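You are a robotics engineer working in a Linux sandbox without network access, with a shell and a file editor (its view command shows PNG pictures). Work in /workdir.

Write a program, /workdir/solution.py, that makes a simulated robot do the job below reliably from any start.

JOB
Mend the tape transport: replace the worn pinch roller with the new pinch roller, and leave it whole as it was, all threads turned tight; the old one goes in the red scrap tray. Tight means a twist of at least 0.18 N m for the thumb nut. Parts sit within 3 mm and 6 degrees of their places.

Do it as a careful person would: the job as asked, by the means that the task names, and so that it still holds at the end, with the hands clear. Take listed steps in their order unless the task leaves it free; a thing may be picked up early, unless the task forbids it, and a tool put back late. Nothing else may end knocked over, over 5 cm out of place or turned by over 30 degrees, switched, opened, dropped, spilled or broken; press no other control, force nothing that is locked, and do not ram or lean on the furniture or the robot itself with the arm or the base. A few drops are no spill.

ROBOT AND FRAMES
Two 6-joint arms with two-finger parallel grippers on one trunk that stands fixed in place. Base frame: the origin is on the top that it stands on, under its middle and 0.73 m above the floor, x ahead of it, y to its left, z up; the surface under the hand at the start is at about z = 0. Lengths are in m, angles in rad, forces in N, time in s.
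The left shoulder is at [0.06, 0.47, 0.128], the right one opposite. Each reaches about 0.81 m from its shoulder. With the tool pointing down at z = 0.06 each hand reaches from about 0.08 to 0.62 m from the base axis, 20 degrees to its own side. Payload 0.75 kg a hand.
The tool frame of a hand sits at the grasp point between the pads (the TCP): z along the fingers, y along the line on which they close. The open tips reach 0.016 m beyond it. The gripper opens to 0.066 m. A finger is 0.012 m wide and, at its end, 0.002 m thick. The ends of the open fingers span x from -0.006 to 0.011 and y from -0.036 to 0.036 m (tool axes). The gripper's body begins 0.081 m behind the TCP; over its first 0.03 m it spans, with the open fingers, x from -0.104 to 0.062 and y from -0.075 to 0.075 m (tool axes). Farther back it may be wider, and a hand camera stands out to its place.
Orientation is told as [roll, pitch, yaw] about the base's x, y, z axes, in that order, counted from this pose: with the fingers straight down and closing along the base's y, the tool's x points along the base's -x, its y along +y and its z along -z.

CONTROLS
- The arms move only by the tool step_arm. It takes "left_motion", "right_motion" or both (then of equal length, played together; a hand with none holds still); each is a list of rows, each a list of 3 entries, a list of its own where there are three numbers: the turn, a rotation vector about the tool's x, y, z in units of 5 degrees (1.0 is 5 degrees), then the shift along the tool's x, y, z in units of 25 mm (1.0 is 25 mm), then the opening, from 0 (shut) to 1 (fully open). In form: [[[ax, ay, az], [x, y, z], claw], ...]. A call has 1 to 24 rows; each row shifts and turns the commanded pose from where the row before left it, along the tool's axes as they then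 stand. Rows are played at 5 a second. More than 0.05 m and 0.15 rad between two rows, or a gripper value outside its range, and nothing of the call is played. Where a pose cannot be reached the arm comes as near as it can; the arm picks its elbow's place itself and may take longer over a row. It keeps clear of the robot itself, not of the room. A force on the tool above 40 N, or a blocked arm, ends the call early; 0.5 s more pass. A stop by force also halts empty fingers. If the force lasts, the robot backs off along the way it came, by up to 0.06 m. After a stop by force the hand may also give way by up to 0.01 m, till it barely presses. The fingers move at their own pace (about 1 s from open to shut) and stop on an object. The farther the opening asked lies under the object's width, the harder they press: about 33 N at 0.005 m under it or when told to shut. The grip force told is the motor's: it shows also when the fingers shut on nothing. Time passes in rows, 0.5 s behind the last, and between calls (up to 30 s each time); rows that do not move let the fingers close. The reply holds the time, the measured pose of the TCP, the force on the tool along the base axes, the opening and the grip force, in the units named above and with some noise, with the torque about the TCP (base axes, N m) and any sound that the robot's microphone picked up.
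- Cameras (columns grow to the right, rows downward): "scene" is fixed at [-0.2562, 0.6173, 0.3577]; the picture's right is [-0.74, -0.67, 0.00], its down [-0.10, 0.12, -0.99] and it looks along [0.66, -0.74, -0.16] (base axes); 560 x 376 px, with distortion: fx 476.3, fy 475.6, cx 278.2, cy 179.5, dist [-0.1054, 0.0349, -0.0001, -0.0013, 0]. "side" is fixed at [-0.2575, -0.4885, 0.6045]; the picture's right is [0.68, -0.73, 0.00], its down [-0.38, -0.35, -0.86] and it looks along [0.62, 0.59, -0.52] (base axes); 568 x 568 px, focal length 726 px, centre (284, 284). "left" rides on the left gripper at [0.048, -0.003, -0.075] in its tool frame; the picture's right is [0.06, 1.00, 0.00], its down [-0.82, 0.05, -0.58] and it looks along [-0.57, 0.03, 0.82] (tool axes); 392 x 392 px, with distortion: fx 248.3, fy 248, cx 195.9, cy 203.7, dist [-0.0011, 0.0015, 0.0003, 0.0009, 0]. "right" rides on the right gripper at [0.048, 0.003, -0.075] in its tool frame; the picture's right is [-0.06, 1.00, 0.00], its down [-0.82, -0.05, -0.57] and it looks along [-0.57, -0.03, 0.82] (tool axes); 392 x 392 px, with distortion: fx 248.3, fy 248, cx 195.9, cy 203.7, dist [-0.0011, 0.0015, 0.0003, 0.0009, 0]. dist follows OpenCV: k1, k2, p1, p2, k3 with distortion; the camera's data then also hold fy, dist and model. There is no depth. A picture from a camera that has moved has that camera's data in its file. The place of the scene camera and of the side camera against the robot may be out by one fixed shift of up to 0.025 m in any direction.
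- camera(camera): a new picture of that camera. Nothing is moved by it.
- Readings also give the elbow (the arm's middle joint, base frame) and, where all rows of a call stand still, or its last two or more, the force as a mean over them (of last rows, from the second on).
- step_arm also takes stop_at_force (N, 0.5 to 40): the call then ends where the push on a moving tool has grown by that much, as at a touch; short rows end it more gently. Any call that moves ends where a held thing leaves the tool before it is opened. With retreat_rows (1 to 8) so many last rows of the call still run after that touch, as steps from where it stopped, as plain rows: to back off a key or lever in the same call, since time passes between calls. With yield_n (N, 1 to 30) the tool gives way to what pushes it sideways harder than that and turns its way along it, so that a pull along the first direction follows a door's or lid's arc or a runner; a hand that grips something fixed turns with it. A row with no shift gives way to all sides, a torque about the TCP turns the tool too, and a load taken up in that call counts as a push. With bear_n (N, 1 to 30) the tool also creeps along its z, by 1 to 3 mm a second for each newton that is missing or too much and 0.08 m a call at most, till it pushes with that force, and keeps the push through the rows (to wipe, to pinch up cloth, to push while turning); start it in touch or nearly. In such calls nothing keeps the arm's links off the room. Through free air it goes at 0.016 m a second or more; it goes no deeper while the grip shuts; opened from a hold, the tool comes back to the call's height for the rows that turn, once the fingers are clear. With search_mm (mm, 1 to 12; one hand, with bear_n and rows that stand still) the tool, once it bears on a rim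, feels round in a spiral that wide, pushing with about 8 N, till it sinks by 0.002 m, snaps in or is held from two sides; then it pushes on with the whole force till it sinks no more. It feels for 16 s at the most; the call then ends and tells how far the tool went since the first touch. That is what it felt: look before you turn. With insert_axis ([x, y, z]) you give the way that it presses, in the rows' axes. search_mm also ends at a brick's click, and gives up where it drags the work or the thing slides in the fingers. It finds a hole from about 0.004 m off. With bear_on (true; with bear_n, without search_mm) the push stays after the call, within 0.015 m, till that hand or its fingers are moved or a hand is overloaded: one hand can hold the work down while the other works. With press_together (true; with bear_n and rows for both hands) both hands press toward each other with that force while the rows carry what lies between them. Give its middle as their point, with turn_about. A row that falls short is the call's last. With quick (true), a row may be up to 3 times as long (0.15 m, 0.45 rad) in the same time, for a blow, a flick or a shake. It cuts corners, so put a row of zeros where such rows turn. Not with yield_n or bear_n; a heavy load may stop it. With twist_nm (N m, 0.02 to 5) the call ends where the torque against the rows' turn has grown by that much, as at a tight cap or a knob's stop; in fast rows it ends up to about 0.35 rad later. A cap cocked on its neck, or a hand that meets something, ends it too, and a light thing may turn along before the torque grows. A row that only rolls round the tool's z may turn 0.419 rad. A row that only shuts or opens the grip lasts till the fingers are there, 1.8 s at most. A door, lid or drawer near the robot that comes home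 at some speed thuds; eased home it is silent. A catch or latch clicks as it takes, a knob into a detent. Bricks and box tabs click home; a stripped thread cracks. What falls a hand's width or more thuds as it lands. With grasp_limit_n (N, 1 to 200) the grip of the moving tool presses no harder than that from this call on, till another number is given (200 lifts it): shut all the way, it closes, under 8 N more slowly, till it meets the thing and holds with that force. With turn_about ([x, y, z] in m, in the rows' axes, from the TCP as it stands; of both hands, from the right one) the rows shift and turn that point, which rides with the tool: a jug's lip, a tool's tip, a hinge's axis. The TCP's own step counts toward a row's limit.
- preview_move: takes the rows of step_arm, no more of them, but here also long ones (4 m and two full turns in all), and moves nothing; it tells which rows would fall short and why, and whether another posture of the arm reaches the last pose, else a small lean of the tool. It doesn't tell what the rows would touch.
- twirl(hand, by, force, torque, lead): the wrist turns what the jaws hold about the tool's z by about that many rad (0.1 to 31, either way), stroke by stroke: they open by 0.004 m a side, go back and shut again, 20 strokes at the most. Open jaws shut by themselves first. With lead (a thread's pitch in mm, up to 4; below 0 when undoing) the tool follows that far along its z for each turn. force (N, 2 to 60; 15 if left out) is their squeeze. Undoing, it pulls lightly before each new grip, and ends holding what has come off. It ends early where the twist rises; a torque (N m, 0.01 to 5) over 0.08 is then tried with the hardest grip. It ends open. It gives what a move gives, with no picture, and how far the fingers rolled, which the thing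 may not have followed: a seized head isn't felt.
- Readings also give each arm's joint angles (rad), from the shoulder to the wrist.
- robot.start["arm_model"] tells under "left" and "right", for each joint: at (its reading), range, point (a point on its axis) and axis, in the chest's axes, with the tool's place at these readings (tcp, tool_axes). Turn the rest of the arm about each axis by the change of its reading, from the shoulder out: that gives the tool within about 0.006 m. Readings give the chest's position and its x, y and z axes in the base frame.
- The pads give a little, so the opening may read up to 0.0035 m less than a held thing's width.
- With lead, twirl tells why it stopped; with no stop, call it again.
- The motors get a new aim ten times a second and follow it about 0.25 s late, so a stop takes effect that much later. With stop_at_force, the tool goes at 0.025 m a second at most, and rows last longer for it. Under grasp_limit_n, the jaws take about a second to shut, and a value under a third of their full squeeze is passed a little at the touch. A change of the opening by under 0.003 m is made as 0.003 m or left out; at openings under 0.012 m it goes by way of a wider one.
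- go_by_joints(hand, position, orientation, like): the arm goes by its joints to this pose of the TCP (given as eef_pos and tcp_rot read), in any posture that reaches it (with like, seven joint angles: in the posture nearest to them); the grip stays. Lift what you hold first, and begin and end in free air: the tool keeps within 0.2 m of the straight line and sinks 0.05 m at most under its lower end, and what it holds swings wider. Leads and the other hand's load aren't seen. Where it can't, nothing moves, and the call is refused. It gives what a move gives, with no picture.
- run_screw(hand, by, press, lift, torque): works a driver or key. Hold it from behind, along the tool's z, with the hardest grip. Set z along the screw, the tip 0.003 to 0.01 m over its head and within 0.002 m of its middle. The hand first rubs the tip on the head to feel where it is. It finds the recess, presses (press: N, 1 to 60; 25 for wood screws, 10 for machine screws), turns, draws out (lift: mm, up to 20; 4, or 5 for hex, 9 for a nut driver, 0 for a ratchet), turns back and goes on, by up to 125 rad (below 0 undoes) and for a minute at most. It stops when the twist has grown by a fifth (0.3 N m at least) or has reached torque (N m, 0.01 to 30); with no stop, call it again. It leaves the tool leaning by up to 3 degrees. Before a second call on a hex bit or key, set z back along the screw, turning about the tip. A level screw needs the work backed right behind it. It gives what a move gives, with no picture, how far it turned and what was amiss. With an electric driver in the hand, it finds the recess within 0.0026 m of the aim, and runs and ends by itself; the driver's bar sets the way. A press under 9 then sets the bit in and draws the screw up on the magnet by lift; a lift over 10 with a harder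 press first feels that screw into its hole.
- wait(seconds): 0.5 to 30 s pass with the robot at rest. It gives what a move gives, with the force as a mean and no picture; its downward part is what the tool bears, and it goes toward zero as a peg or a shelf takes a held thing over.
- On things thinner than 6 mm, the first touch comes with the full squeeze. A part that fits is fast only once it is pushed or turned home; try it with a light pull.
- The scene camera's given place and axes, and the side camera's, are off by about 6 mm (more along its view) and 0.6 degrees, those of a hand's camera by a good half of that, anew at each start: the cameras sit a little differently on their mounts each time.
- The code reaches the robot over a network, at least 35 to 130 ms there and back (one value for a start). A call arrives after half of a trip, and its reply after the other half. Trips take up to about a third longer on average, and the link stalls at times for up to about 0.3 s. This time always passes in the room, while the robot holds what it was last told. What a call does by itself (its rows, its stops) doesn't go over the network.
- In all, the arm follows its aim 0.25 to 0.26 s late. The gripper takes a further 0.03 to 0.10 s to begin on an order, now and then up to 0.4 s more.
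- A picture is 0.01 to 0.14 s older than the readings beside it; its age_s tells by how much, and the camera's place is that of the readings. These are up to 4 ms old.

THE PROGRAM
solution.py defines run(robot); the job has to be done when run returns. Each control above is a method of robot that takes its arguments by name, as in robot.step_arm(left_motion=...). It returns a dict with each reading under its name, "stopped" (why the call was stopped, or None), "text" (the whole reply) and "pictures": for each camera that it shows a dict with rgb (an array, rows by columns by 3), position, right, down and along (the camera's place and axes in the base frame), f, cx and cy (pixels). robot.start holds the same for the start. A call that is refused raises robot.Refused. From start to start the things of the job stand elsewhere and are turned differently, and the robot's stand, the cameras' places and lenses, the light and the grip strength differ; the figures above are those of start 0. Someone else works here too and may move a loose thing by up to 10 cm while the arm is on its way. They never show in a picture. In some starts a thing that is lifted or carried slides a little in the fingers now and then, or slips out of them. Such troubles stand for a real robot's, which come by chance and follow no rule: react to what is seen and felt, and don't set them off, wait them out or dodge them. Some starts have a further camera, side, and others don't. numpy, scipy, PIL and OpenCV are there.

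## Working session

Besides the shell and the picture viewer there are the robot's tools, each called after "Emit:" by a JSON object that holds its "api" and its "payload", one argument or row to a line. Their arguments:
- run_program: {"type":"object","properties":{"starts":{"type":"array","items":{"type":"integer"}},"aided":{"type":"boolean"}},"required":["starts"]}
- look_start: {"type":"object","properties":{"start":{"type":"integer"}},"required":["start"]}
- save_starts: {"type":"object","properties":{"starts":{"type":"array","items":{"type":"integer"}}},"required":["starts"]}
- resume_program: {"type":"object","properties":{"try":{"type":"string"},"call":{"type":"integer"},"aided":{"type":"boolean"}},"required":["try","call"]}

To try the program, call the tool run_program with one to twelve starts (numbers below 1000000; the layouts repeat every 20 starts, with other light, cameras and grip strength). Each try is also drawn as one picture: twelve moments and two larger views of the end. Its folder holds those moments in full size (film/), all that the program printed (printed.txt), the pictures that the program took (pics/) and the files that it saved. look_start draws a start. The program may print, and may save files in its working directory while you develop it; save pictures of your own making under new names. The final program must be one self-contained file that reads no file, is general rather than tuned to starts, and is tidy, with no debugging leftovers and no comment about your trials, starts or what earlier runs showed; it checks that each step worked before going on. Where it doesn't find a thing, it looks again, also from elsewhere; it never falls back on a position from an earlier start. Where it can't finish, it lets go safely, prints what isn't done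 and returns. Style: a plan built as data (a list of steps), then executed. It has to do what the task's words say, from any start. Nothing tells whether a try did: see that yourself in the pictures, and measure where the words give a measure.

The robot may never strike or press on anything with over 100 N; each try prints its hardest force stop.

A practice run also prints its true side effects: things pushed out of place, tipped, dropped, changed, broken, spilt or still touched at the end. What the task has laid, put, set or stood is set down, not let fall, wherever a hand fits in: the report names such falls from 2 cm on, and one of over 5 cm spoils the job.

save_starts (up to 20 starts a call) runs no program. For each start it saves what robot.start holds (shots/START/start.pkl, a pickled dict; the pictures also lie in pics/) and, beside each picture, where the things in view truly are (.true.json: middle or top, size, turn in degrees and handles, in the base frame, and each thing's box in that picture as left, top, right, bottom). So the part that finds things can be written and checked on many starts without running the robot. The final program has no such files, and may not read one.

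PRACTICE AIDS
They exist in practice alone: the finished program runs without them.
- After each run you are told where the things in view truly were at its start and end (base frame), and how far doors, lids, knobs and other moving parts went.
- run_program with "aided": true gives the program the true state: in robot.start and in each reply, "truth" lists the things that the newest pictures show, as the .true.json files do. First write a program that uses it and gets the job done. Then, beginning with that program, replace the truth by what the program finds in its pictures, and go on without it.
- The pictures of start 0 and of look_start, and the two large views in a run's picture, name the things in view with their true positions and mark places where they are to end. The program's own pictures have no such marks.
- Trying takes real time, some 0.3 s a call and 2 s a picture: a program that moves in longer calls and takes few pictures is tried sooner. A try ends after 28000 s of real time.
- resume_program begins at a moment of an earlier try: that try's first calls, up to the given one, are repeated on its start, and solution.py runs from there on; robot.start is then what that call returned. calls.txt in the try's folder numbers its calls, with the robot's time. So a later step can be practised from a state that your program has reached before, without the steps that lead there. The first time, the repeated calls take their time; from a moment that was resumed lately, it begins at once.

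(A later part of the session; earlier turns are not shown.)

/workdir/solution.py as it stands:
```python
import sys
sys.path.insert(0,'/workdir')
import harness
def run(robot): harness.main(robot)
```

```bash
cd /workdir; ls; wc -l src/*.py job.py solution.py
```

```text
__pycache__
an1.py
an2.py
an3.py
an4.py
an5.py
an6.py
an7.py
an8.py
an_dip.py
an_enter.py
an_enter2.py
an_j.py
an_j2.py
an_slide.py
an_tight.py
an_tight2.py
an_tight3.py
an_tight4.py
build.sh
core.py
data
dev.py
dump.py
ed.py
exp006.py
fake.py
harness.py
inject.py
job.py
lg.sh
mont.py
pic.py
pics
rect.py
replay.py
runs
shots
sim.py
solution.py
src
src013
src014
src015
src016
src017
start0
t.sh
t_agree.py
t_calib.py
t_cap.py
t_col.py
t_col2.py
t_col3.py
t_data.py
t_dbg.py
t_find.py
t_hand.py
t_lost.py
t_replay.py
t_show.py
t_v1.py
t_v2.py
tools.py
v
viewfit.py
vis0.py
   222 src/a_geometry.py
   217 src/b_vision.py
   274 src/c_arm.py
   383 src/d_world.py
   807 src/e_job.py
  1903 job.py
     4 solution.py
  3810 total
```

```bash
cd /workdir; cat src/e_job.py
```

```text
# ---------------------------------------------------------------- the job

REACH = 0.585
HIGH, LOW = 0.155, 0.050
STROKE = 2.9
THREAD_TURNS, PITCH = 6.15, 0.001
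BINDS, HOLDS, TIGHT = 0.11, 0.22, 0.27
FAVOURED_YAWS = (0.0, 1.2, -1.2, 2.4, -2.4, 0.0)
LOOKOUTS = [(0, 0.17), (-1.3, 0.2), (1.3, 0.2), (0, 0.27), (-2.2, 0.24), (2.2, 0.24)]
PROBES = [(0, 0)] * 4 + [(r * np.cos(a), r * np.sin(a)) for r in (0.0006, 0.0013) for a in TURN * np.arange(5) * 0.4]
LEANS = (-0.82, 0.66)


def gripper_points(opening):
    """Points on the fingers, the gripper's body, its camera and the wrist, in the tool's frame."""
    points = [(x, side * (opening / 2 + out), TIP - up) for side in (-1, 1)
              for up in (0, 0.005, 0.012, 0.02, 0.03, 0.045, 0.06)
              for x in (-0.001 - 0.23 * up, 0.004, min(0.0095 + 0.25 * up, 0.023))
              for out in (0, 0.003 + 0.27 * up)]
    points += product(np.linspace(-0.035, 0.062, 10), np.linspace(-0.075, 0.075, 15), [-0.081])
    points += product(np.linspace(-0.104, -0.045, 7), np.linspace(-0.03, 0.03, 7), [-0.081])
    points += product([-0.104], np.linspace(-0.03, 0.03, 5), np.linspace(-0.088, -0.13, 7))
    points += product((-0.035, 0.062), np.linspace(-0.075, 0.075, 11), (-0.096, -0.111))
    points += product((-0.04, 0.04), (-0.03, 0, 0.03), np.linspace(-0.125, -0.2, 6))
    points += [(x, y, z) for x, z in ((0.035, -0.065), (0.05, -0.06), (0.065, -0.06), (0.078, -0.08))
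               for y in np.linspace(-0.021, 0.021, 5)]
    return np.array(points)


def grasps_on(part, frame, lead):
    """Tool poses, in the part's frame, that take it at this pose, `lead` along the pads from the wrist's axis.

    A leaning tool gets into cramped places, and leaning it the other way turns a toppled part up.
    """
    up = frame[2, :3]
    if not part.round:
        yaws = np.array([-1, 1]) * np.pi / 2
    else:
        yaws = AROUND if tilt_of(frame) < 0.15 else np.arctan2(up[1], up[0]) + np.array([0, np.pi])
    upright = up[2] > 0.7 or not part.round
    grasps = [hand(0, 0, part.tips + TIP, yaw) @ pose((-lead, 0, 0)) for yaw in yaws if upright]
    if part.round and part.fallen or not upright:
        for yaw, lean in product(yaws, LEANS if upright else (0, *LEANS)):
            lean += np.arctan2(up[:2] @ (np.cos(yaw), np.sin(yaw)), up[2])
            tips = 0.003 * np.sin(2 * lean) - 0.0043, 0, 0.002 + 0.003 * np.sin(lean) ** 8 - TIP
            grasps.append(hand(*part.centre, yaw) @ pitched(lean) @ pose(tips))
    return grasps


def backed(tool, distance):
    """The tool drawn back along its fingers."""
    return tool @ pose((0, 0, -distance))


def way_down(part):
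    """The quarter turns by which a held part will lie toppled at best, and the tool's lean for that."""
    lean = np.arctan2(part.local[0, 2], -part.local[2, 2])
    quarters = int(np.sign(lean) * np.ceil((abs(lean) - 1.15) / (np.pi / 2)))
    return quarters, np.clip(lean - quarters * np.pi / 2, *LEANS) * (abs(lean) > 0.3)


def tool_to_lay(part, place, spin):
    """The tool pose that lays a held part on a floor at this place."""
    quarters, lean = way_down(part)
    across = 0 if part.round else yaw_of(pose(axes=DOWN) @ part.local)
    tool = hand(0, 0, 0, yaw_of(place) + spin - across) @ pitched(lean)
    return pose(carry(place @ part.lying(quarters), part.centre) - carry(tool @ part.local, part.centre)) @ tool


def sits_well(part, allowance=0.0):
    """Whether a held part is straight and deep enough in the fingers to be put on."""
    x, _, z = part.local[:3, 3]
    return (part.local[2, 2] < -np.cos(0.09 + 20 * allowance) and abs(x - 0.003) < 0.0055 + allowance
            and abs(z - TIP - part.tips - 0.0005) < 0.0037 + allowance)


class Job:
    def __init__(self, robot):
        self.sounds = []
        self.arms = {side: Arm(robot, side, self.sounds) for side in ("left", "right")}
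        self.world = World(self.arms)
        self.board, self.deck, self.tray = self.world.board, self.world.deck, self.world.tray
        self.parts = self.world.parts
        self.idle_torques = {side: [0.09] * 3 for side in self.arms}
        self.resting, self.favoured_yaw, self.bumps = set(), 0.0, []

    # which arm, and how it gets there

    def arms_for(self, *frames):
        """The arms that reach all these places, or come nearest; the one nearer to the transport first."""
        arms = sorted(self.arms.values(), key=lambda arm: arm.stretch(self.deck.frame))
        limits = [max(REACH, min(arm.stretch(frame) for arm in arms)) for frame in frames]
        return [arm for arm in arms if all(arm.stretch(frame) <= limit for frame, limit in zip(frames, limits))]

    def arm_for(self, frame, *further):
        """The arm for this place, if possible one that reaches the further places too."""
        return (self.arms_for(frame, *further) or self.arms_for(frame))[0]

    def holder_of(self, part):
        return part.carrier if part.carrier in self.arms.values() else None

    def rest(self, arm):
        if arm.side not in self.resting:
            self.cruise(arm, hand(0.27, 0.7 * arm.pivots[0, 1], 0.24), FULL_OPENING)
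            self.resting.add(arm.side)

    def travel(self, arm, goal, opening=None):
        """Moves this arm to the goal once the other is out of the way."""
        self.rest(next(other for other in self.arms.values() if other is not arm))
        self.resting.discard(arm.side)
        self.cruise(arm, goal, opening)

    def cruise(self, arm, goal, opening):
        """Up, across and down, high enough to clear what lies between."""
        load, start = self.world.held_by(arm), arm.frame
        path = carry(inv(self.deck.frame), np.linspace(start[:3, 3], goal[:3, 3], 20)) * (1, 1, 0) + (0, 0, 0.03)
        room = 0.025 + (load.radius if load else 0.015) + 0.2 * max(tilt_of(start), tilt_of(goal))
        height = HIGH if self.deck.face.distance(path).min() < room else LOW
        height += self.board.frame[2, 3] + max(TIP, load.local[2, 3] if load else 0)
        up, over = (hand(*end[:2, 3], max(height, end[2, 3]), yaw_of(end)) for end in (start, goal))
        legs = [(up, 0.1)] * int(norm(difference(up, start) * np.repeat([1, 0.04], 3)) > 0.004)
        legs += [(over, 0.15 if load else 0.2)] + [(goal, 0.1)] * (not np.allclose(over, goal))
        if norm((goal - start)[:2, 3]) < 0.012 and norm(difference(goal, start)[3:]) < 0.2:
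            legs = [(goal, 0.1)]
        self.move(arm, *legs, opening=None if load else opening)

    def move(self, arm, *legs, **options):
        """Leads the tool along the legs. Only a move that is meant to touch may end at a force."""
        arm.move(*legs, **options)
        self.check_hold(arm)
        if arm.hindrance and not (options.get("touching") and "force" in arm.hindrance):
            self.bumps.append(arm.frame)
            raise Trouble(f"the {arm.side} arm was hindered: {arm.hindrance}")

    def check_hold(self, arm):
        part = self.world.held_by(arm)
        if part and (arm.opening < part.width - 0.004 or "left the tool" in arm.hindrance):
            self.write_off(part)
            raise Trouble(f"the {part.name} slipped out of the fingers")

    def write_off(self, part):
        """Notes that the part, with what rides on it, has fallen somewhere below."""
        for lost in [rider for rider in self.parts.values() if rider.carrier is part] + [part]:
            place = lost.frame[:3, 3]
            height = self.board.frame[2, 3] + self.world.floor_under(lost, place)
            if self.world.is_on_pins(lost, lost.frame):
                height = (self.deck.frame @ lost.seat)[2, 3]
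            lost.put(level(*place[:2], height, 0 if lost.round else yaw_of(lost.frame)), self.board)
            lost.astray, lost.fallen, lost.untouched = True, True, False
        self.world.shake_deck(0.001)

    def gaps(self, arm, tool, opening, thing):
        """Distances from the gripper at this pose to all but the thing that it works on."""
        points = carry(tool, gripper_points(opening))
        others = [body for body in self.world.bodies(thing) + self.world.fixtures if body.carrier not in (arm, thing)]
        return np.array([body.distance(points) for body in others])

    def effort(self, arm, tool, opening, thing):
        """What a tool pose costs: by nearness to other things or to a bump, and by facing from the favoured side."""
        crowding = (np.maximum(0, 0.006 - self.gaps(arm, tool, opening, thing)) ** 2).sum() / 0.003 ** 2
        bumps = sum(norm(difference(tool, bump) * np.repeat([1, 0.08], 3)) < 0.05 for bump in self.bumps)
        yaw = wrapped(yaw_of(tool) - yaw_of(self.deck.frame) - self.favoured_yaw)
        return crowding + 100 * bumps + 0.3 * abs(yaw) + 1000 * (not arm.can_take(tool))

    def best_grasp(self, arm, part, frame, lead=0.003):
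        """The cost and the pose, in the part's frame, of the best grasp on a part that lies like this."""
        def cost(grasp):
            askew = np.arccos(np.clip(-grasp[2, 2], -1, 1))
            stranded = not part.round and not arm.can_take(self.deck.frame @ part.seat @ grasp)
            return self.effort(arm, frame @ grasp, part.span, part) + 40 * askew + 10 * stranded

        return min(((cost(grasp), grasp) for grasp in grasps_on(part, frame, lead)), key=lambda pair: pair[0])

    # looking

    def look(self, arm):
        """A picture, from which the place of a held part is measured too."""
        view, part = self.world.look(arm), self.world.held_by(arm)
        if part:
            view.shows_load = self.world.refit_held(view, arm, part)
            self.check_hold(arm)
        return view

    def look_at_deck(self, arm):
        view = self.look(arm)
        if view.puzzling:
            raise Trouble("the transport is not where it was")
        return view

    def look_around(self, arm, point):
        """Views of the surroundings of a point, from one side after another."""
        for yaw, height in LOOKOUTS:
            yaw += self.favoured_yaw
            ahead = -0.01 if self.world.held_by(arm) else 0.2 * height
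            place = point[:2] - ahead * np.array([np.cos(yaw), np.sin(yaw)])
            tool = arm.drawn_in(hand(*np.clip(place, (0.2, -1), (0.42, 1)), height, yaw))
            if arm.can_take(tool):
                self.travel(arm, tool, FULL_OPENING)
                yield self.look(arm)

    def look_closely(self, arm, thing, swing=0.0):
        """A view of a thing from just above it, turned by about this much from the favoured side."""
        def cost(tool):
            miss = abs(wrapped(yaw_of(tool) - yaw_of(arm.frame) - swing))
            return self.effort(arm, tool, FULL_OPENING, thing) + miss * bool(swing)

        yaws = AROUND if thing.round else yaw_of(thing.frame) + np.array([-1, 1]) * np.pi / 2
        place = carry(thing.frame, thing.centre) + (0, 0, 0.053 + TIP)
        self.travel(arm, min((hand(*place, yaw) for yaw in yaws), key=cost), FULL_OPENING)
        return self.look(arm)

    def search(self, thing, *further):
        """Views, each with the point that it is about: where the thing was last, then all about the board."""
        ahead = 0.07 if thing is self.tray else -0.13
        points = [carry(self.board.frame, (x, y, 0)) for x in (ahead, -ahead) for y in (-0.24, 0.24)]
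        for point in [thing.frame[:3, 3]] * (thing.carrier is not None) + points:
            for view in self.look_around(self.arm_for(pose(point), *further), point):
                yield view, point

    def seek(self, thing):
        if not any(self.world.find(view, thing, point, 0.22) for view, point in self.search(thing)):
            raise Trouble(f"the {thing.name} is not to be found")

    def confirm(self, part, *further):
        """Whether a part that has been sighted is also seen there from close by, all round."""
        arm = self.arm_for(part.frame, *further)
        return self.world.agree([self.look_closely(arm, part, swing) for swing in (0, 1.9, 1.9)], part)

    def spot(self, part, *further):
        """Makes sure, from close by, where a loose part lies."""
        known, believed = (part.carrier, part.local), part.frame[:3, 3]
        view = self.look_closely(self.arm_for(part.frame, *further), part)
        if not part.astray and self.world.refit(view, part):
            return
        part.astray, self.world.phantoms = True, []
        for view, point in chain([(view, believed)], self.search(part, *further)):
            frames = self.world.sightings(view, part, point, 0.16, 0.66)
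            for _ in range(2):
                frames = [frame for frame in frames if self.world.could_be(view, part, frame)]
                if not self.world.adopt(part, frames):
                    break
                sighted = carry(part.frame, part.centre)
                if self.confirm(part, *further):
                    part.astray = False
                    return
                self.world.phantoms.append(sighted)
                part.carrier, part.local = known
        part.untouched = False
        raise Trouble(f"the {part.name} is not to be found")

    def inspect(self, arm, part, within):
        """Whether a part on the pins is seen this near to its seat, from here or from two other sides."""
        gaps = []
        for swing in (0, 2.0, 2.0):
            view = self.look_closely(arm, part, swing) if swing else self.look(arm)
            gap = self.world.gap_to_seat(view, part)
            if gap is not None:
                if gap < within:
                    return True
                gaps.append(gap)
        if gaps:
            part.local = raised(part.seat, np.median(gaps))
        else:
            self.write_off(part)
        return False

    def steer(self, arm, aim, within, height_within=0.0015, thing=None):
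        """Brings the tool to aim(), which each new picture may shift."""
        load = self.world.held_by(arm)
        point, lever = (load.local[:3, 3], 0.015 if load.round else 0.082) if load else (np.zeros(3), 0.03)
        for _ in range(4):
            view = self.look_at_deck(arm)
            if thing is not None and thing.carrier is self.board and not self.world.refit(view, thing):
                raise Trouble(f"the {thing.name} is not where it was")
            miss = norm(difference(aim(), arm.frame)[:3] * (1, 1, 0.5))
            if miss > 0.005:
                self.move(arm, (aim(), 0.04))
            arm.settle(aim(), within, height_within, point, lever)
            self.check_hold(arm)
            if miss < 6 * within:
                return

    # taking and leaving

    def has_room(self, arm, part):
        tool = part.frame @ self.best_grasp(arm, part, part.frame)[1]
        return self.gaps(arm, tool, part.span, part).min() > -0.005

    def surround(self, arm, part, lead=0.003):
        """Puts the open fingers round a part."""
        if part.fallen and not self.has_room(arm, part):
            raise Trouble(f"there is no room to grip the {part.name}")
        _, grasp = self.best_grasp(arm, part, part.frame, lead)
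< truncated lines 294-470 >
...e(1, count + 2)], touching=True)
        self.check_hold(arm)
        self.world.shake_deck(0.0005)

    def lower(self, arm, part, aim):
        """Slides a held part down its pins, easing it where it jams."""
        seat, jams = part.seat[2, 3], 0
        while self.height_of(part) > seat + 0.003 and jams < 3:
            before = self.height_of(part)
            self.move(arm, (aim(max(before - 0.016, seat - 0.003)), 0.025), touching=True)
            self.world.shake_deck(0.0005)
            self.look_at_deck(arm)
            if self.height_of(part) > max(before - 0.006, seat + 0.003):
                jams += 1
                self.move(arm, (aim(self.height_of(part) + 0.002), 0.02), touching=True)

    def has_snapped(self):
        return any("snap" in sound for sound in self.sounds)

    def press(self, arm, part):
        """Presses on a part with the shut fingers, harder and harder till it snaps home."""
        local = min((part.seat @ hand(0, 0, part.height + TIP, yaw) @ pose((-0.004, 0, 0)) for yaw in AROUND),
                    key=lambda local: self.effort(arm, self.deck.frame @ local, 0, part))
        self.travel(arm, raised(self.deck.frame @ local, 0.025), 0)
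        self.steer(arm, lambda: raised(self.deck.frame @ local, 0.014), 0.0007, 0.003)
        goal = self.deck.frame @ local
        self.move(arm, (raised(goal, 0.003), 0.012), touching=True)
        for force in range(9, 40, 5):
            joints = arm.reach(raised(goal, arm.frame[2, 3] - goal[2, 3] - 0.002))
            if not arm.play([joints] * 3, touching=True, force=-force) or self.has_snapped():
                break
        self.world.shake_deck(0.001)
        self.move(arm, (raised(arm.frame, 0.04), 0.06), opening=0.04)

    # nuts

    def reach_nut(self, nut):
        """Returns the arm for a nut on its stud, with its fingers round it."""
        arm = self.arm_for(nut.frame)
        if norm((inv(arm.frame) @ nut.frame)[:3, 3] - (0, 0, TIP + nut.tips)) > 0.012:
            self.surround(arm, nut, lead=0)
        return arm

    def wind_back(self, arm, nut, wrist, follow=0.6, lead=0.0):
        """Opens, turns the wrist back and centres the fingers on the nut, which they follow up its stud."""
        height = nut.tips + TIP + follow * PITCH * np.clip(nut.turns_out, 0, THREAD_TURNS)

        def aim(lead):
            x, y, z = (self.deck.frame @ nut.seat)[:3, 3]
            return hand(x, y, z + height, yaw_of(arm.frame)) @ pose((-lead, 0, 0))

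        joints = arm.rolled(arm.wrist, arm.reach(aim(0)))
        if not arm.play([arm.joints, nut.width + 0.01, joints, arm.rolled(wrist, joints)]):
            raise Trouble(f"the {arm.side} arm was hindered: {arm.hindrance}")
        self.world.shake_deck(0.0004)
        self.steer(arm, lambda: aim(lead), 0.0009, 0.002)

    def turn_nut(self, arm, nut, wrist, **options):
        """Grips the nut on its stud and turns the wrist to this angle. Returns whether it got there."""
        before, joints = arm.wrist, arm.joints
        arm.play([nut.width - 0.007, joints, arm.rolled(wrist, joints)], touching=True, **options)
        self.count_turns(arm, nut, before)
        return not arm.hindrance

    def twist_nut(self, arm, nut, angle):
        """Turns the gripped nut a little tighter. Returns the torque beyond what the wrist shows when idle."""
        before = arm.wrist
        arm.twist(angle)
        self.count_turns(arm, nut, before)
        return arm.torque - np.mean(self.idle_torques[arm.side])

    @staticmethod
    def count_turns(arm, nut, wrist_before):
        nut.turns_out += (arm.wrist - wrist_before) / TURN
        if abs(arm.opening - nut.width) > 0.004:
            raise Trouble(f"the fingers lost the {nut.name}")

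    def comes_off(self, arm, nut):
        """Tries the gripped nut with a light pull. If it comes, the hand holds it."""
        nut.put(raised(self.deck.frame @ nut.seat, PITCH * THREAD_TURNS), arm)
        if self.draw(arm, 0.005, 3):
            nut.turns_out = THREAD_TURNS
            return True
        nut.carrier, nut.local = self.deck, nut.seat
        return False

    def run_down(self, arm, nut):
        """Turns the nut down its stud till it binds, feeling its way over the last part."""
        while nut.turns_out > -3:
            self.wind_back(arm, nut, STROKE)
            free = np.clip(TURN * (nut.turns_out - 0.35), 0, 2 * STROKE)
            if not self.turn_nut(arm, nut, STROKE - free, twist_nm=0.25):
                return
            if free > STROKE and arm.torque < 0.3:
                self.idle_torques[arm.side].append(arm.torque)
            for angle in [0.0] + [0.12] * int((arm.wrist + STROKE) / 0.12):
                if self.twist_nut(arm, nut, angle) > BINDS and self.twist_nut(arm, nut, 0.0) > BINDS:
                    return
        raise Trouble(f"the {nut.name} turns without getting tight")

    def firm_up(self, arm, nut):
        """Takes the nut deeper between the pads and twists it step by step. Returns whether it got tight."""
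        self.wind_back(arm, nut, np.clip(arm.wrist, 1 - STROKE, STROKE), lead=0.003)
        self.turn_nut(arm, nut, arm.wrist)
        torques = [0.0] * 6
        for _ in range(18):
            torques.append(self.twist_nut(arm, nut, 0.025 if max(torques[-2:]) < TIGHT else 0.008))
            if np.mean(torques[-3:]) > TIGHT or np.mean(torques[-6:]) > HOLDS:
                return True
        return False

    # steps

    def find_transport(self):
        views = [(arm, None) for arm in self.arms.values()]
        views += [(arm, hand(0.24, share * arm.pivots[0, 1], 0.27))
                  for share in (0.3, 0.6) for arm in self.arms.values()]
        for arm, tool in views:
            if tool is not None:
                self.travel(arm, tool, FULL_OPENING)
            if self.world.find_deck(arm.picture(), arm, with_board=True):
                break
        else:
            raise Trouble("the transport is not to be found")
        for arm in reversed(self.arms_for()):
            toward = np.sign(arm.pivots[0, 1] - self.deck.frame[1, 3])
            for tool in (hand(-0.1, toward * 0.2, 0.23), hand(-0.04, toward * 0.16, 0.19, -toward * 1.3)):
                self.travel(arm, self.deck.frame @ tool, FULL_OPENING)
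                self.look(arm)
            if not arm.acquainted:
                raise Trouble(f"the {arm.side} camera does not see the transport")

    def find_loose(self, name):
        self.seek(self.parts.get(name, self.tray))

    def unscrew(self, name):
        nut = self.parts[name]
        if nut.carrier is not self.deck:
            return
        arm, nut.untouched = self.reach_nut(nut), False
        for _ in range(12):
            last = nut.turns_out + 2 * STROKE / TURN > THREAD_TURNS + 0.3
            self.wind_back(arm, nut, -STROKE, follow=1.0 if last else 0.6)
            self.turn_nut(arm, nut, STROKE)
            if last and self.comes_off(arm, nut):
                return self.lift(arm, nut, True)
        raise Trouble(f"the {name} does not come off")

    def lay_aside(self, name):
        """Takes a part off and lays it on the board. One that has fallen is picked up if there is room to grip it."""
        part = self.parts[name]
        if part.carrier is not self.board or part.fallen and self.has_room(self.arm_for(part.frame), part):
            self.park(self.fetch(part), part)

    def gather(self):
        """Picks up what has fallen where the cover or the shield was in the way."""
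        for name in [name for name, part in self.parts.items() if part.fallen]:
            self.lay_aside(name)

    def pull_off(self, name, cap_name):
        """The smooth cap gives the pads too little hold, so it rides off on the rubber roller under it."""
        roller, cap = self.parts[name], self.parts[cap_name]
        if roller.carrier is self.deck:
            arm = self.arm_for(roller.frame)
            self.surround(arm, roller, lead=0.004)
            self.close_on(arm, roller)
            if cap.carrier is self.deck:
                cap.carrier, cap.local, cap.untouched = roller, level(0, 0, roller.height), False
            if not self.draw(arm, 0.010, 30):
                roller.carrier, roller.local = self.deck, roller.seat
                raise Trouble(f"the {cap_name} does not come loose")
            self.lift(arm, roller, True)
        if self.holder_of(roller):
            self.park(roller.carrier, roller, self.arm_for(self.tray.frame))
        if cap.carrier is roller:
            cap.put(cap.frame, self.board)
            self.spot(cap)
        self.lay_aside(cap_name)
        self.lay_aside(name)
        self.sounds.clear()

    def is_seated(self, part):
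        return part.carrier is self.deck and part.local[2, 3] < part.seat[2, 3] + 0.003

    def put_on(self, name):
        part = self.parts[name]
        if self.is_seated(part):
            return
        arm = self.bring(part, self.deck.frame @ part.seat)
        self.lower(arm, part, self.enter(arm, part))
        self.let_go(arm, part, self.deck)
        if not self.inspect(arm, part, 0.003):
            raise Trouble(f"the {name} is not in its place")

    def push_home(self, name):
        self.put_on(name)
        part = self.parts[name]
        arm = self.arm_for(part.frame)
        for _ in range(3):
            if not self.has_snapped():
                self.press(arm, part)
        if not (self.has_snapped() or self.inspect(arm, part, 0.0005)):
            raise Trouble(f"the {name} is not home")

    def is_in_tray(self, part):
        place = carry(inv(self.tray.frame) @ part.frame, part.centre)
        return part.carrier is self.board and np.abs(place).max() < 0.026

    def scrap(self, name):
        part = self.parts[name]
        if self.is_in_tray(part):
            return
        arm = self.bring(part, self.tray.frame)
        view = next(self.look_around(arm, self.tray.frame[:3, 3]))
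        if not (self.world.refit(view, self.tray) or self.world.find(view, self.tray, self.tray.frame[:3, 3], 0.2)):
            self.park(arm, part)
            self.seek(self.tray)
            raise Trouble("the scrap tray was not where it had been")
        if arm.stretch(self.tray.frame) > FULL_STRETCH + 0.01:
            raise Trouble("the scrap tray is out of reach")
        self.set_down(arm, part, lambda: self.tray.frame @ level(0, 0, TRAY_FLOOR), self.tray)
        if not self.is_in_tray(part):
            raise Trouble(f"the {name} is not in the tray")

    def start_nut(self, name):
        """Sets the nut on its stud and turns it till the thread has taken it."""
        nut = self.parts[name]
        if nut.carrier is not self.deck:
            self.enter(self.bring(nut, self.deck.frame @ nut.seat), nut)
            nut.carrier, nut.local, nut.turns_out = self.deck, nut.seat, THREAD_TURNS
        arm = self.reach_nut(nut)
        for _ in range(3):
            if nut.turns_out > THREAD_TURNS - 1.5:
                self.wind_back(arm, nut, STROKE, follow=0.5)
                self.turn_nut(arm, nut, -STROKE, force=-6)
        if self.comes_off(arm, nut):
            raise Trouble(f"the thread did not take the {name}")

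    def tighten(self, name):
        nut = self.parts[name]
        if nut.carrier is not self.deck:
            self.start_nut(name)
        arm = self.reach_nut(nut)
        for _ in range(4):
            self.run_down(arm, nut)
            if self.firm_up(arm, nut):
                self.let_go(arm, nut, self.deck)
                if not self.inspect(arm, nut, 0.002):
                    raise Trouble(f"the {name} is stuck above its seat")
                return
        raise Trouble(f"the {name} does not get tight")

    def clear_hands(self):
        for arm in self.arms.values():
            self.rest(arm)

    # running

    def recover(self, names):
        """Frees the hands from where a step broke off, keeping what they hold, and looks how things stand."""
        for arm in self.arms.values():
            if arm.side in self.resting:
                continue
            if not self.world.held_by(arm):
                arm.play([arm.joints, min(FULL_OPENING, arm.opening + 0.012)], touching=True)
            above = raised(arm.frame, max(0.01, 0.18 - arm.frame[2, 3]))
            self.move(arm, (above if tilt_of(above) < 0.2 else hand(*above[:3, 3], yaw_of(above)), 0.05))
            self.world.shake_deck(0.002)
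            if self.look(arm).puzzling:
                views = self.look_around(arm, self.deck.frame[:3, 3])
                if not any(not view.puzzling or self.world.find_deck(view, arm, with_board=False) for view in views):
                    raise Trouble("the transport is not to be found")
        for part in [self.parts[name] for name in names if name in self.parts]:
            if part.carrier is self.deck and not part.untouched:
                self.inspect(self.arm_for(part.frame), part, 0.002)
            if part.astray:
                self.spot(part)

    def attempt(self, step, *names):
        """Does one step, trying again from another side after trouble. Returns whether it got done."""
        self.bumps.clear()
        for again, yaw in enumerate(FAVOURED_YAWS):
            self.favoured_yaw = yaw
            try:
                if again:
                    self.recover(names)
                step(self, *names)
                return True
            except (Trouble, np.linalg.LinAlgError) as trouble:
                print(f"{' '.join((step.__name__, *names))}: {trouble}")
        return False

    def give_up(self):
        for arm in self.arms.values():
            part = self.world.held_by(arm)
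            if part:
                self.park(arm, part)
        self.clear_hands()


PLAN = [
    (Job.find_transport,),
    (Job.find_loose, "scrap tray"),
    (Job.find_loose, "new roller"),
    (Job.unscrew, "left nut"),
    (Job.lay_aside, "left nut"),
    (Job.unscrew, "right nut"),
    (Job.lay_aside, "right nut"),
    (Job.lay_aside, "cover"),
    (Job.lay_aside, "left spacer"),
    (Job.lay_aside, "right spacer"),
    (Job.lay_aside, "shield"),
    (Job.gather,),
    (Job.pull_off, "worn roller", "cap"),
    (Job.put_on, "new roller"),
    (Job.put_on, "cap"),
    (Job.push_home, "cap"),
    (Job.scrap, "worn roller"),
    (Job.put_on, "shield"),
    (Job.put_on, "right spacer"),
    (Job.put_on, "left spacer"),
    (Job.put_on, "cover"),
    (Job.start_nut, "right nut"),
    (Job.tighten, "right nut"),
    (Job.start_nut, "left nut"),
    (Job.tighten, "left nut"),
    (Job.clear_hands,),
]


def run(robot):
    job = Job(robot)
    for number, step in enumerate(PLAN):
        if not job.attempt(*step):
            job.attempt(Job.give_up)
            print("Not done:", "; ".join(" ".join((action.__name__, *names)) for action, *names in PLAN[number:]))
            return
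    print("The new pinch roller is in, the transport is whole and the worn roller lies in the scrap tray.")
```

```bash
cd /workdir; sed -n 290,475p src/e_job.py
```

```text
        """Puts the open fingers round a part."""
        if part.fallen and not self.has_room(arm, part):
            raise Trouble(f"there is no room to grip the {part.name}")
        _, grasp = self.best_grasp(arm, part, part.frame, lead)
        clear = 0.009 + (part.height - part.tips if grasp[2, 2] < -0.99 else part.radius + 0.005)
        self.travel(arm, backed(part.frame @ grasp, clear), part.span)
        self.steer(arm, lambda: backed(part.frame @ grasp, clear), 0.001, 0.004, part)
        self.move(arm, (part.frame @ grasp, 0.04))
        self.steer(arm, lambda: part.frame @ grasp, 0.0007, 0.0012)

    def close_on(self, arm, part):
        """Shuts the fingers on the part, which they centre between them."""
        local = inv(arm.frame) @ part.frame
        arm.play([0.0], touching=True)
        if abs(arm.opening - part.width) > 0.002:
            raise Trouble(f"the fingers missed the {part.name}")
        local[1, 3] -= carry(local, part.centre)[1]
        part.carrier, part.local = arm, local
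        part.untouched = part.gauged = part.fallen = False

    def draw(self, arm, distance, most_force):
        """Draws a held part straight up in short steps, harder while it sticks. Returns whether it came."""
        start, force, risen = arm.frame, 0.0, 0.0
        while risen < distance and force <= most_force:
            arm.play([arm.reach(raised(start, risen + 0.004))] * 2, touching=True, force=force)
            self.check_hold(arm)
            before, risen = risen, arm.frame[2, 3] - start[2, 3]
            force += 2.5 * (risen - before < 0.0015)
        arm.play([arm.joints], touching=True)
        self.world.shake_deck(0.001)
        return risen >= distance

    def lift(self, arm, part, from_pins):
        """Lifts a gripped part clear and makes sure that it has come along."""
        goal = backed(arm.frame, 0.025 + 0.015 * tilt_of(arm.frame))
        if from_pins:
            goal = raised(arm.frame, max(0.005, part.entries[0] + 0.012 - self.height_of(part)))
        self.move(arm, (goal, 0.03))
        if not self.look(arm).shows_load:
            raise Trouble(f"the {part.name} is not seen in the fingers")

    def take(self, arm, part):
        on_pins = part.carrier is self.deck
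        self.surround(arm, part)
        self.close_on(arm, part)
        if on_pins and not self.draw(arm, 0.005, 12):
            part.carrier, part.local = self.deck, part.seat
            raise Trouble(f"the {part.name} does not come off")
        self.lift(arm, part, on_pins)

    def let_go(self, arm, part, carrier):
        """Opens the fingers and draws them back, till the part is well in view."""
        part.put(part.frame, carrier)
        arm.play([arm.joints, part.span], touching=True)
        start = arm.frame
        self.move(arm, (raised(start, 0.016), 0.05), (raised(start, 0.04), 0.1))

    def best_spin(self, arm, part, place):
        """The cost and the best of the tool's turns for laying a held part here, with a toppled one's next grasp."""
        quarters = way_down(part)[0]

        def cost(spin):
            next_grasp = self.best_grasp(arm, part, place @ part.lying(-quarters, spin))[0] if quarters else 0
            return self.effort(arm, tool_to_lay(part, place, spin), part.span, part) + next_grasp

        return min((cost(spin), spin) for spin in (AROUND[::1 + abs(quarters)] if part.round else (0, np.pi)))

    def set_down(self, arm, part, place, watch=None):
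        """Sets the held part down on a floor at place(), as nearly upright as the tool can lean."""
        def aim(height):
            return raised(tool_to_lay(part, place(), spin), height)

        _, spin = self.best_spin(arm, part, place())
        hover = 0.03 if watch else 0.014
        self.travel(arm, aim(hover))
        self.steer(arm, lambda: aim(hover), 0.002, 0.004, watch)
        self.move(arm, (aim(0.005), 0.04), (aim(-0.001), 0.02), touching=True)
        quarters, lean = way_down(part)
        lying = place() @ part.lying(-quarters, spin)
        lying[:2, 3] += (carry(part.frame, part.centre) - carry(lying, part.centre))[:2]
        self.let_go(arm, part, self.board)
        part.put(lying, self.board)
        if lean or not self.world.refit(self.look(arm), part):
            part.astray = True
            self.spot(part)

    def free_places(self, part, arms):
        """Places on the board, in its frame, with what they cost in crowding and in reach for these arms."""
        if part.round:
            places = [level(x, y, BOARD_TOP) for x in (-0.128, 0.12) for y in np.linspace(-0.3, 0.3, 61)]
        else:
            places = [level(0.015, side * y, BOARD_TOP, np.pi / 2) for side in (-1, 1) for y in (0.285, 0.19)]
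        others = [body for body in self.world.bodies(part)[1:] if body.carrier is not part]

        def cost(place):
            frame = self.board.frame @ place
            points = carry(frame, part.top_points((0.5, 1)) * (1, 1, 0.5))
            gaps = [body.distance(points).min() for body in others]
            crowding = sum(max(0, (0.03 if body.round else 0.018) - gap) for body, gap in zip(others, gaps))
            stretch = max(arm.stretch(frame) for arm in arms)
            shared = len(self.arms_for(frame)) > len(arms)
            awkward = 100 * (stretch > REACH) + 5 * (stretch < 0.25) + abs(stretch - 0.31)
            return 1000 * crowding + awkward + 0.5 * shared + 2 * (place[0, 3] > 0.1)

        return sorted(((cost(place), place) for place in places), key=lambda pair: pair[0])

    def park(self, arm, part, *other_arms):
        """Sets a held part down on the board, within reach of the other arms too. A leaning tool needs more room."""
        places = self.free_places(part, {arm, *other_arms})
        places = places[:48:4] if any(way_down(part)) else places[:1]
        _, place = min(places, key=lambda pair: pair[0] + self.best_spin(arm, part, self.board.frame @ pair[1])[0])
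        self.set_down(arm, part, lambda: self.board.frame @ place)

    def fetch(self, part, *further):
        """Gets the part into a hand, which it returns."""
        if not self.holder_of(part):
            if part.carrier is self.board:
                self.spot(part, *further)
            self.take(self.arm_for(part.frame, *further), part)
        return self.holder_of(part)

    def bring(self, part, goal):
        """Gets the part well into a hand that reaches the goal, by way of the board where need be."""
        for _ in range(6):
            arm = self.fetch(part, goal)
            if arm not in self.arms_for(goal):
                self.park(arm, part, *self.arms.values())
            elif sits_well(part):
                return arm
            else:
                self.park(arm, part)
        raise Trouble(f"the {part.name} cannot be gripped well")

    # putting on

    def height_of(self, part):
        """Height of the part's highest hole, in the deck's frame."""
        return carry(inv(self.deck.frame) @ part.frame, part.holes)[:, 2].max()

    def enter(self, arm, part):
        """Gets a held part onto its pins. Returns the tool's pose for each height of the part.

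        It is poised on the arc on which the shoulder alone lowers it, so that no other joint can lead it astray.
        """
        def cost(spin):
            tool = self.deck.frame @ part.seat @ level(0, 0, 0, spin) @ inv(part.local)
            return self.effort(arm, tool, part.span, part)

        def aim(height, probe=(0, 0)):
            return self.deck.frame @ level(*(part.seat[:2, 3] + probe), height, spin) @ inv(part.local)

        def poised(probe):
            height = np.clip(self.height_of(part), top + 0.003, top + 0.007)
            return arm.true_pose(arm.dipped(entry - height, arm.reach(aim(entry, probe))))[0]

        top, entry = part.entries[0], part.entries[-1]
        spin = min(AROUND if part.round else [0], key=cost)
        self.travel(arm, aim(top + 0.018))
        self.look_at_deck(arm)
        self.move(arm, (poised((0, 0)), 0.025), touching=True)
        for probe in PROBES:
            self.steer(arm, lambda: poised(probe), 0.0004 if part.round else 0.0006, 0.002)
            for _ in range(3):
                before = self.height_of(part)
                self.dip(arm, before - entry + 0.006)
                self.look_at_deck(arm)
                height = self.height_of(part)
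                if height < entry - 0.0027:
                    return aim
                aside = norm((inv(self.deck.frame @ part.seat) @ part.frame)[:2, 3]) > 0.0012
                if height > before - 0.0005 or aside and min(abs(height - step) for step in part.entries) < 0.001:
                    break
            self.dip(arm, self.height_of(part) - top - 0.007)
            if not sits_well(part, 0.0025):
                break
        raise Trouble(f"the {part.name} does not go on")

    def dip(self, arm, depth):
        """Lowers the hand slowly by the shoulder alone; a depth below zero raises it."""
        count = int(abs(depth) / 0.003) + 1
        arm.play([arm.dipped(depth * min(1, step / count)) for step in range(1, count + 2)], touching=True)
        self.check_hold(arm)
        self.world.shake_deck(0.0005)

    def lower(self, arm, part, aim):
        """Slides a held part down its pins, easing it where it jams."""
```

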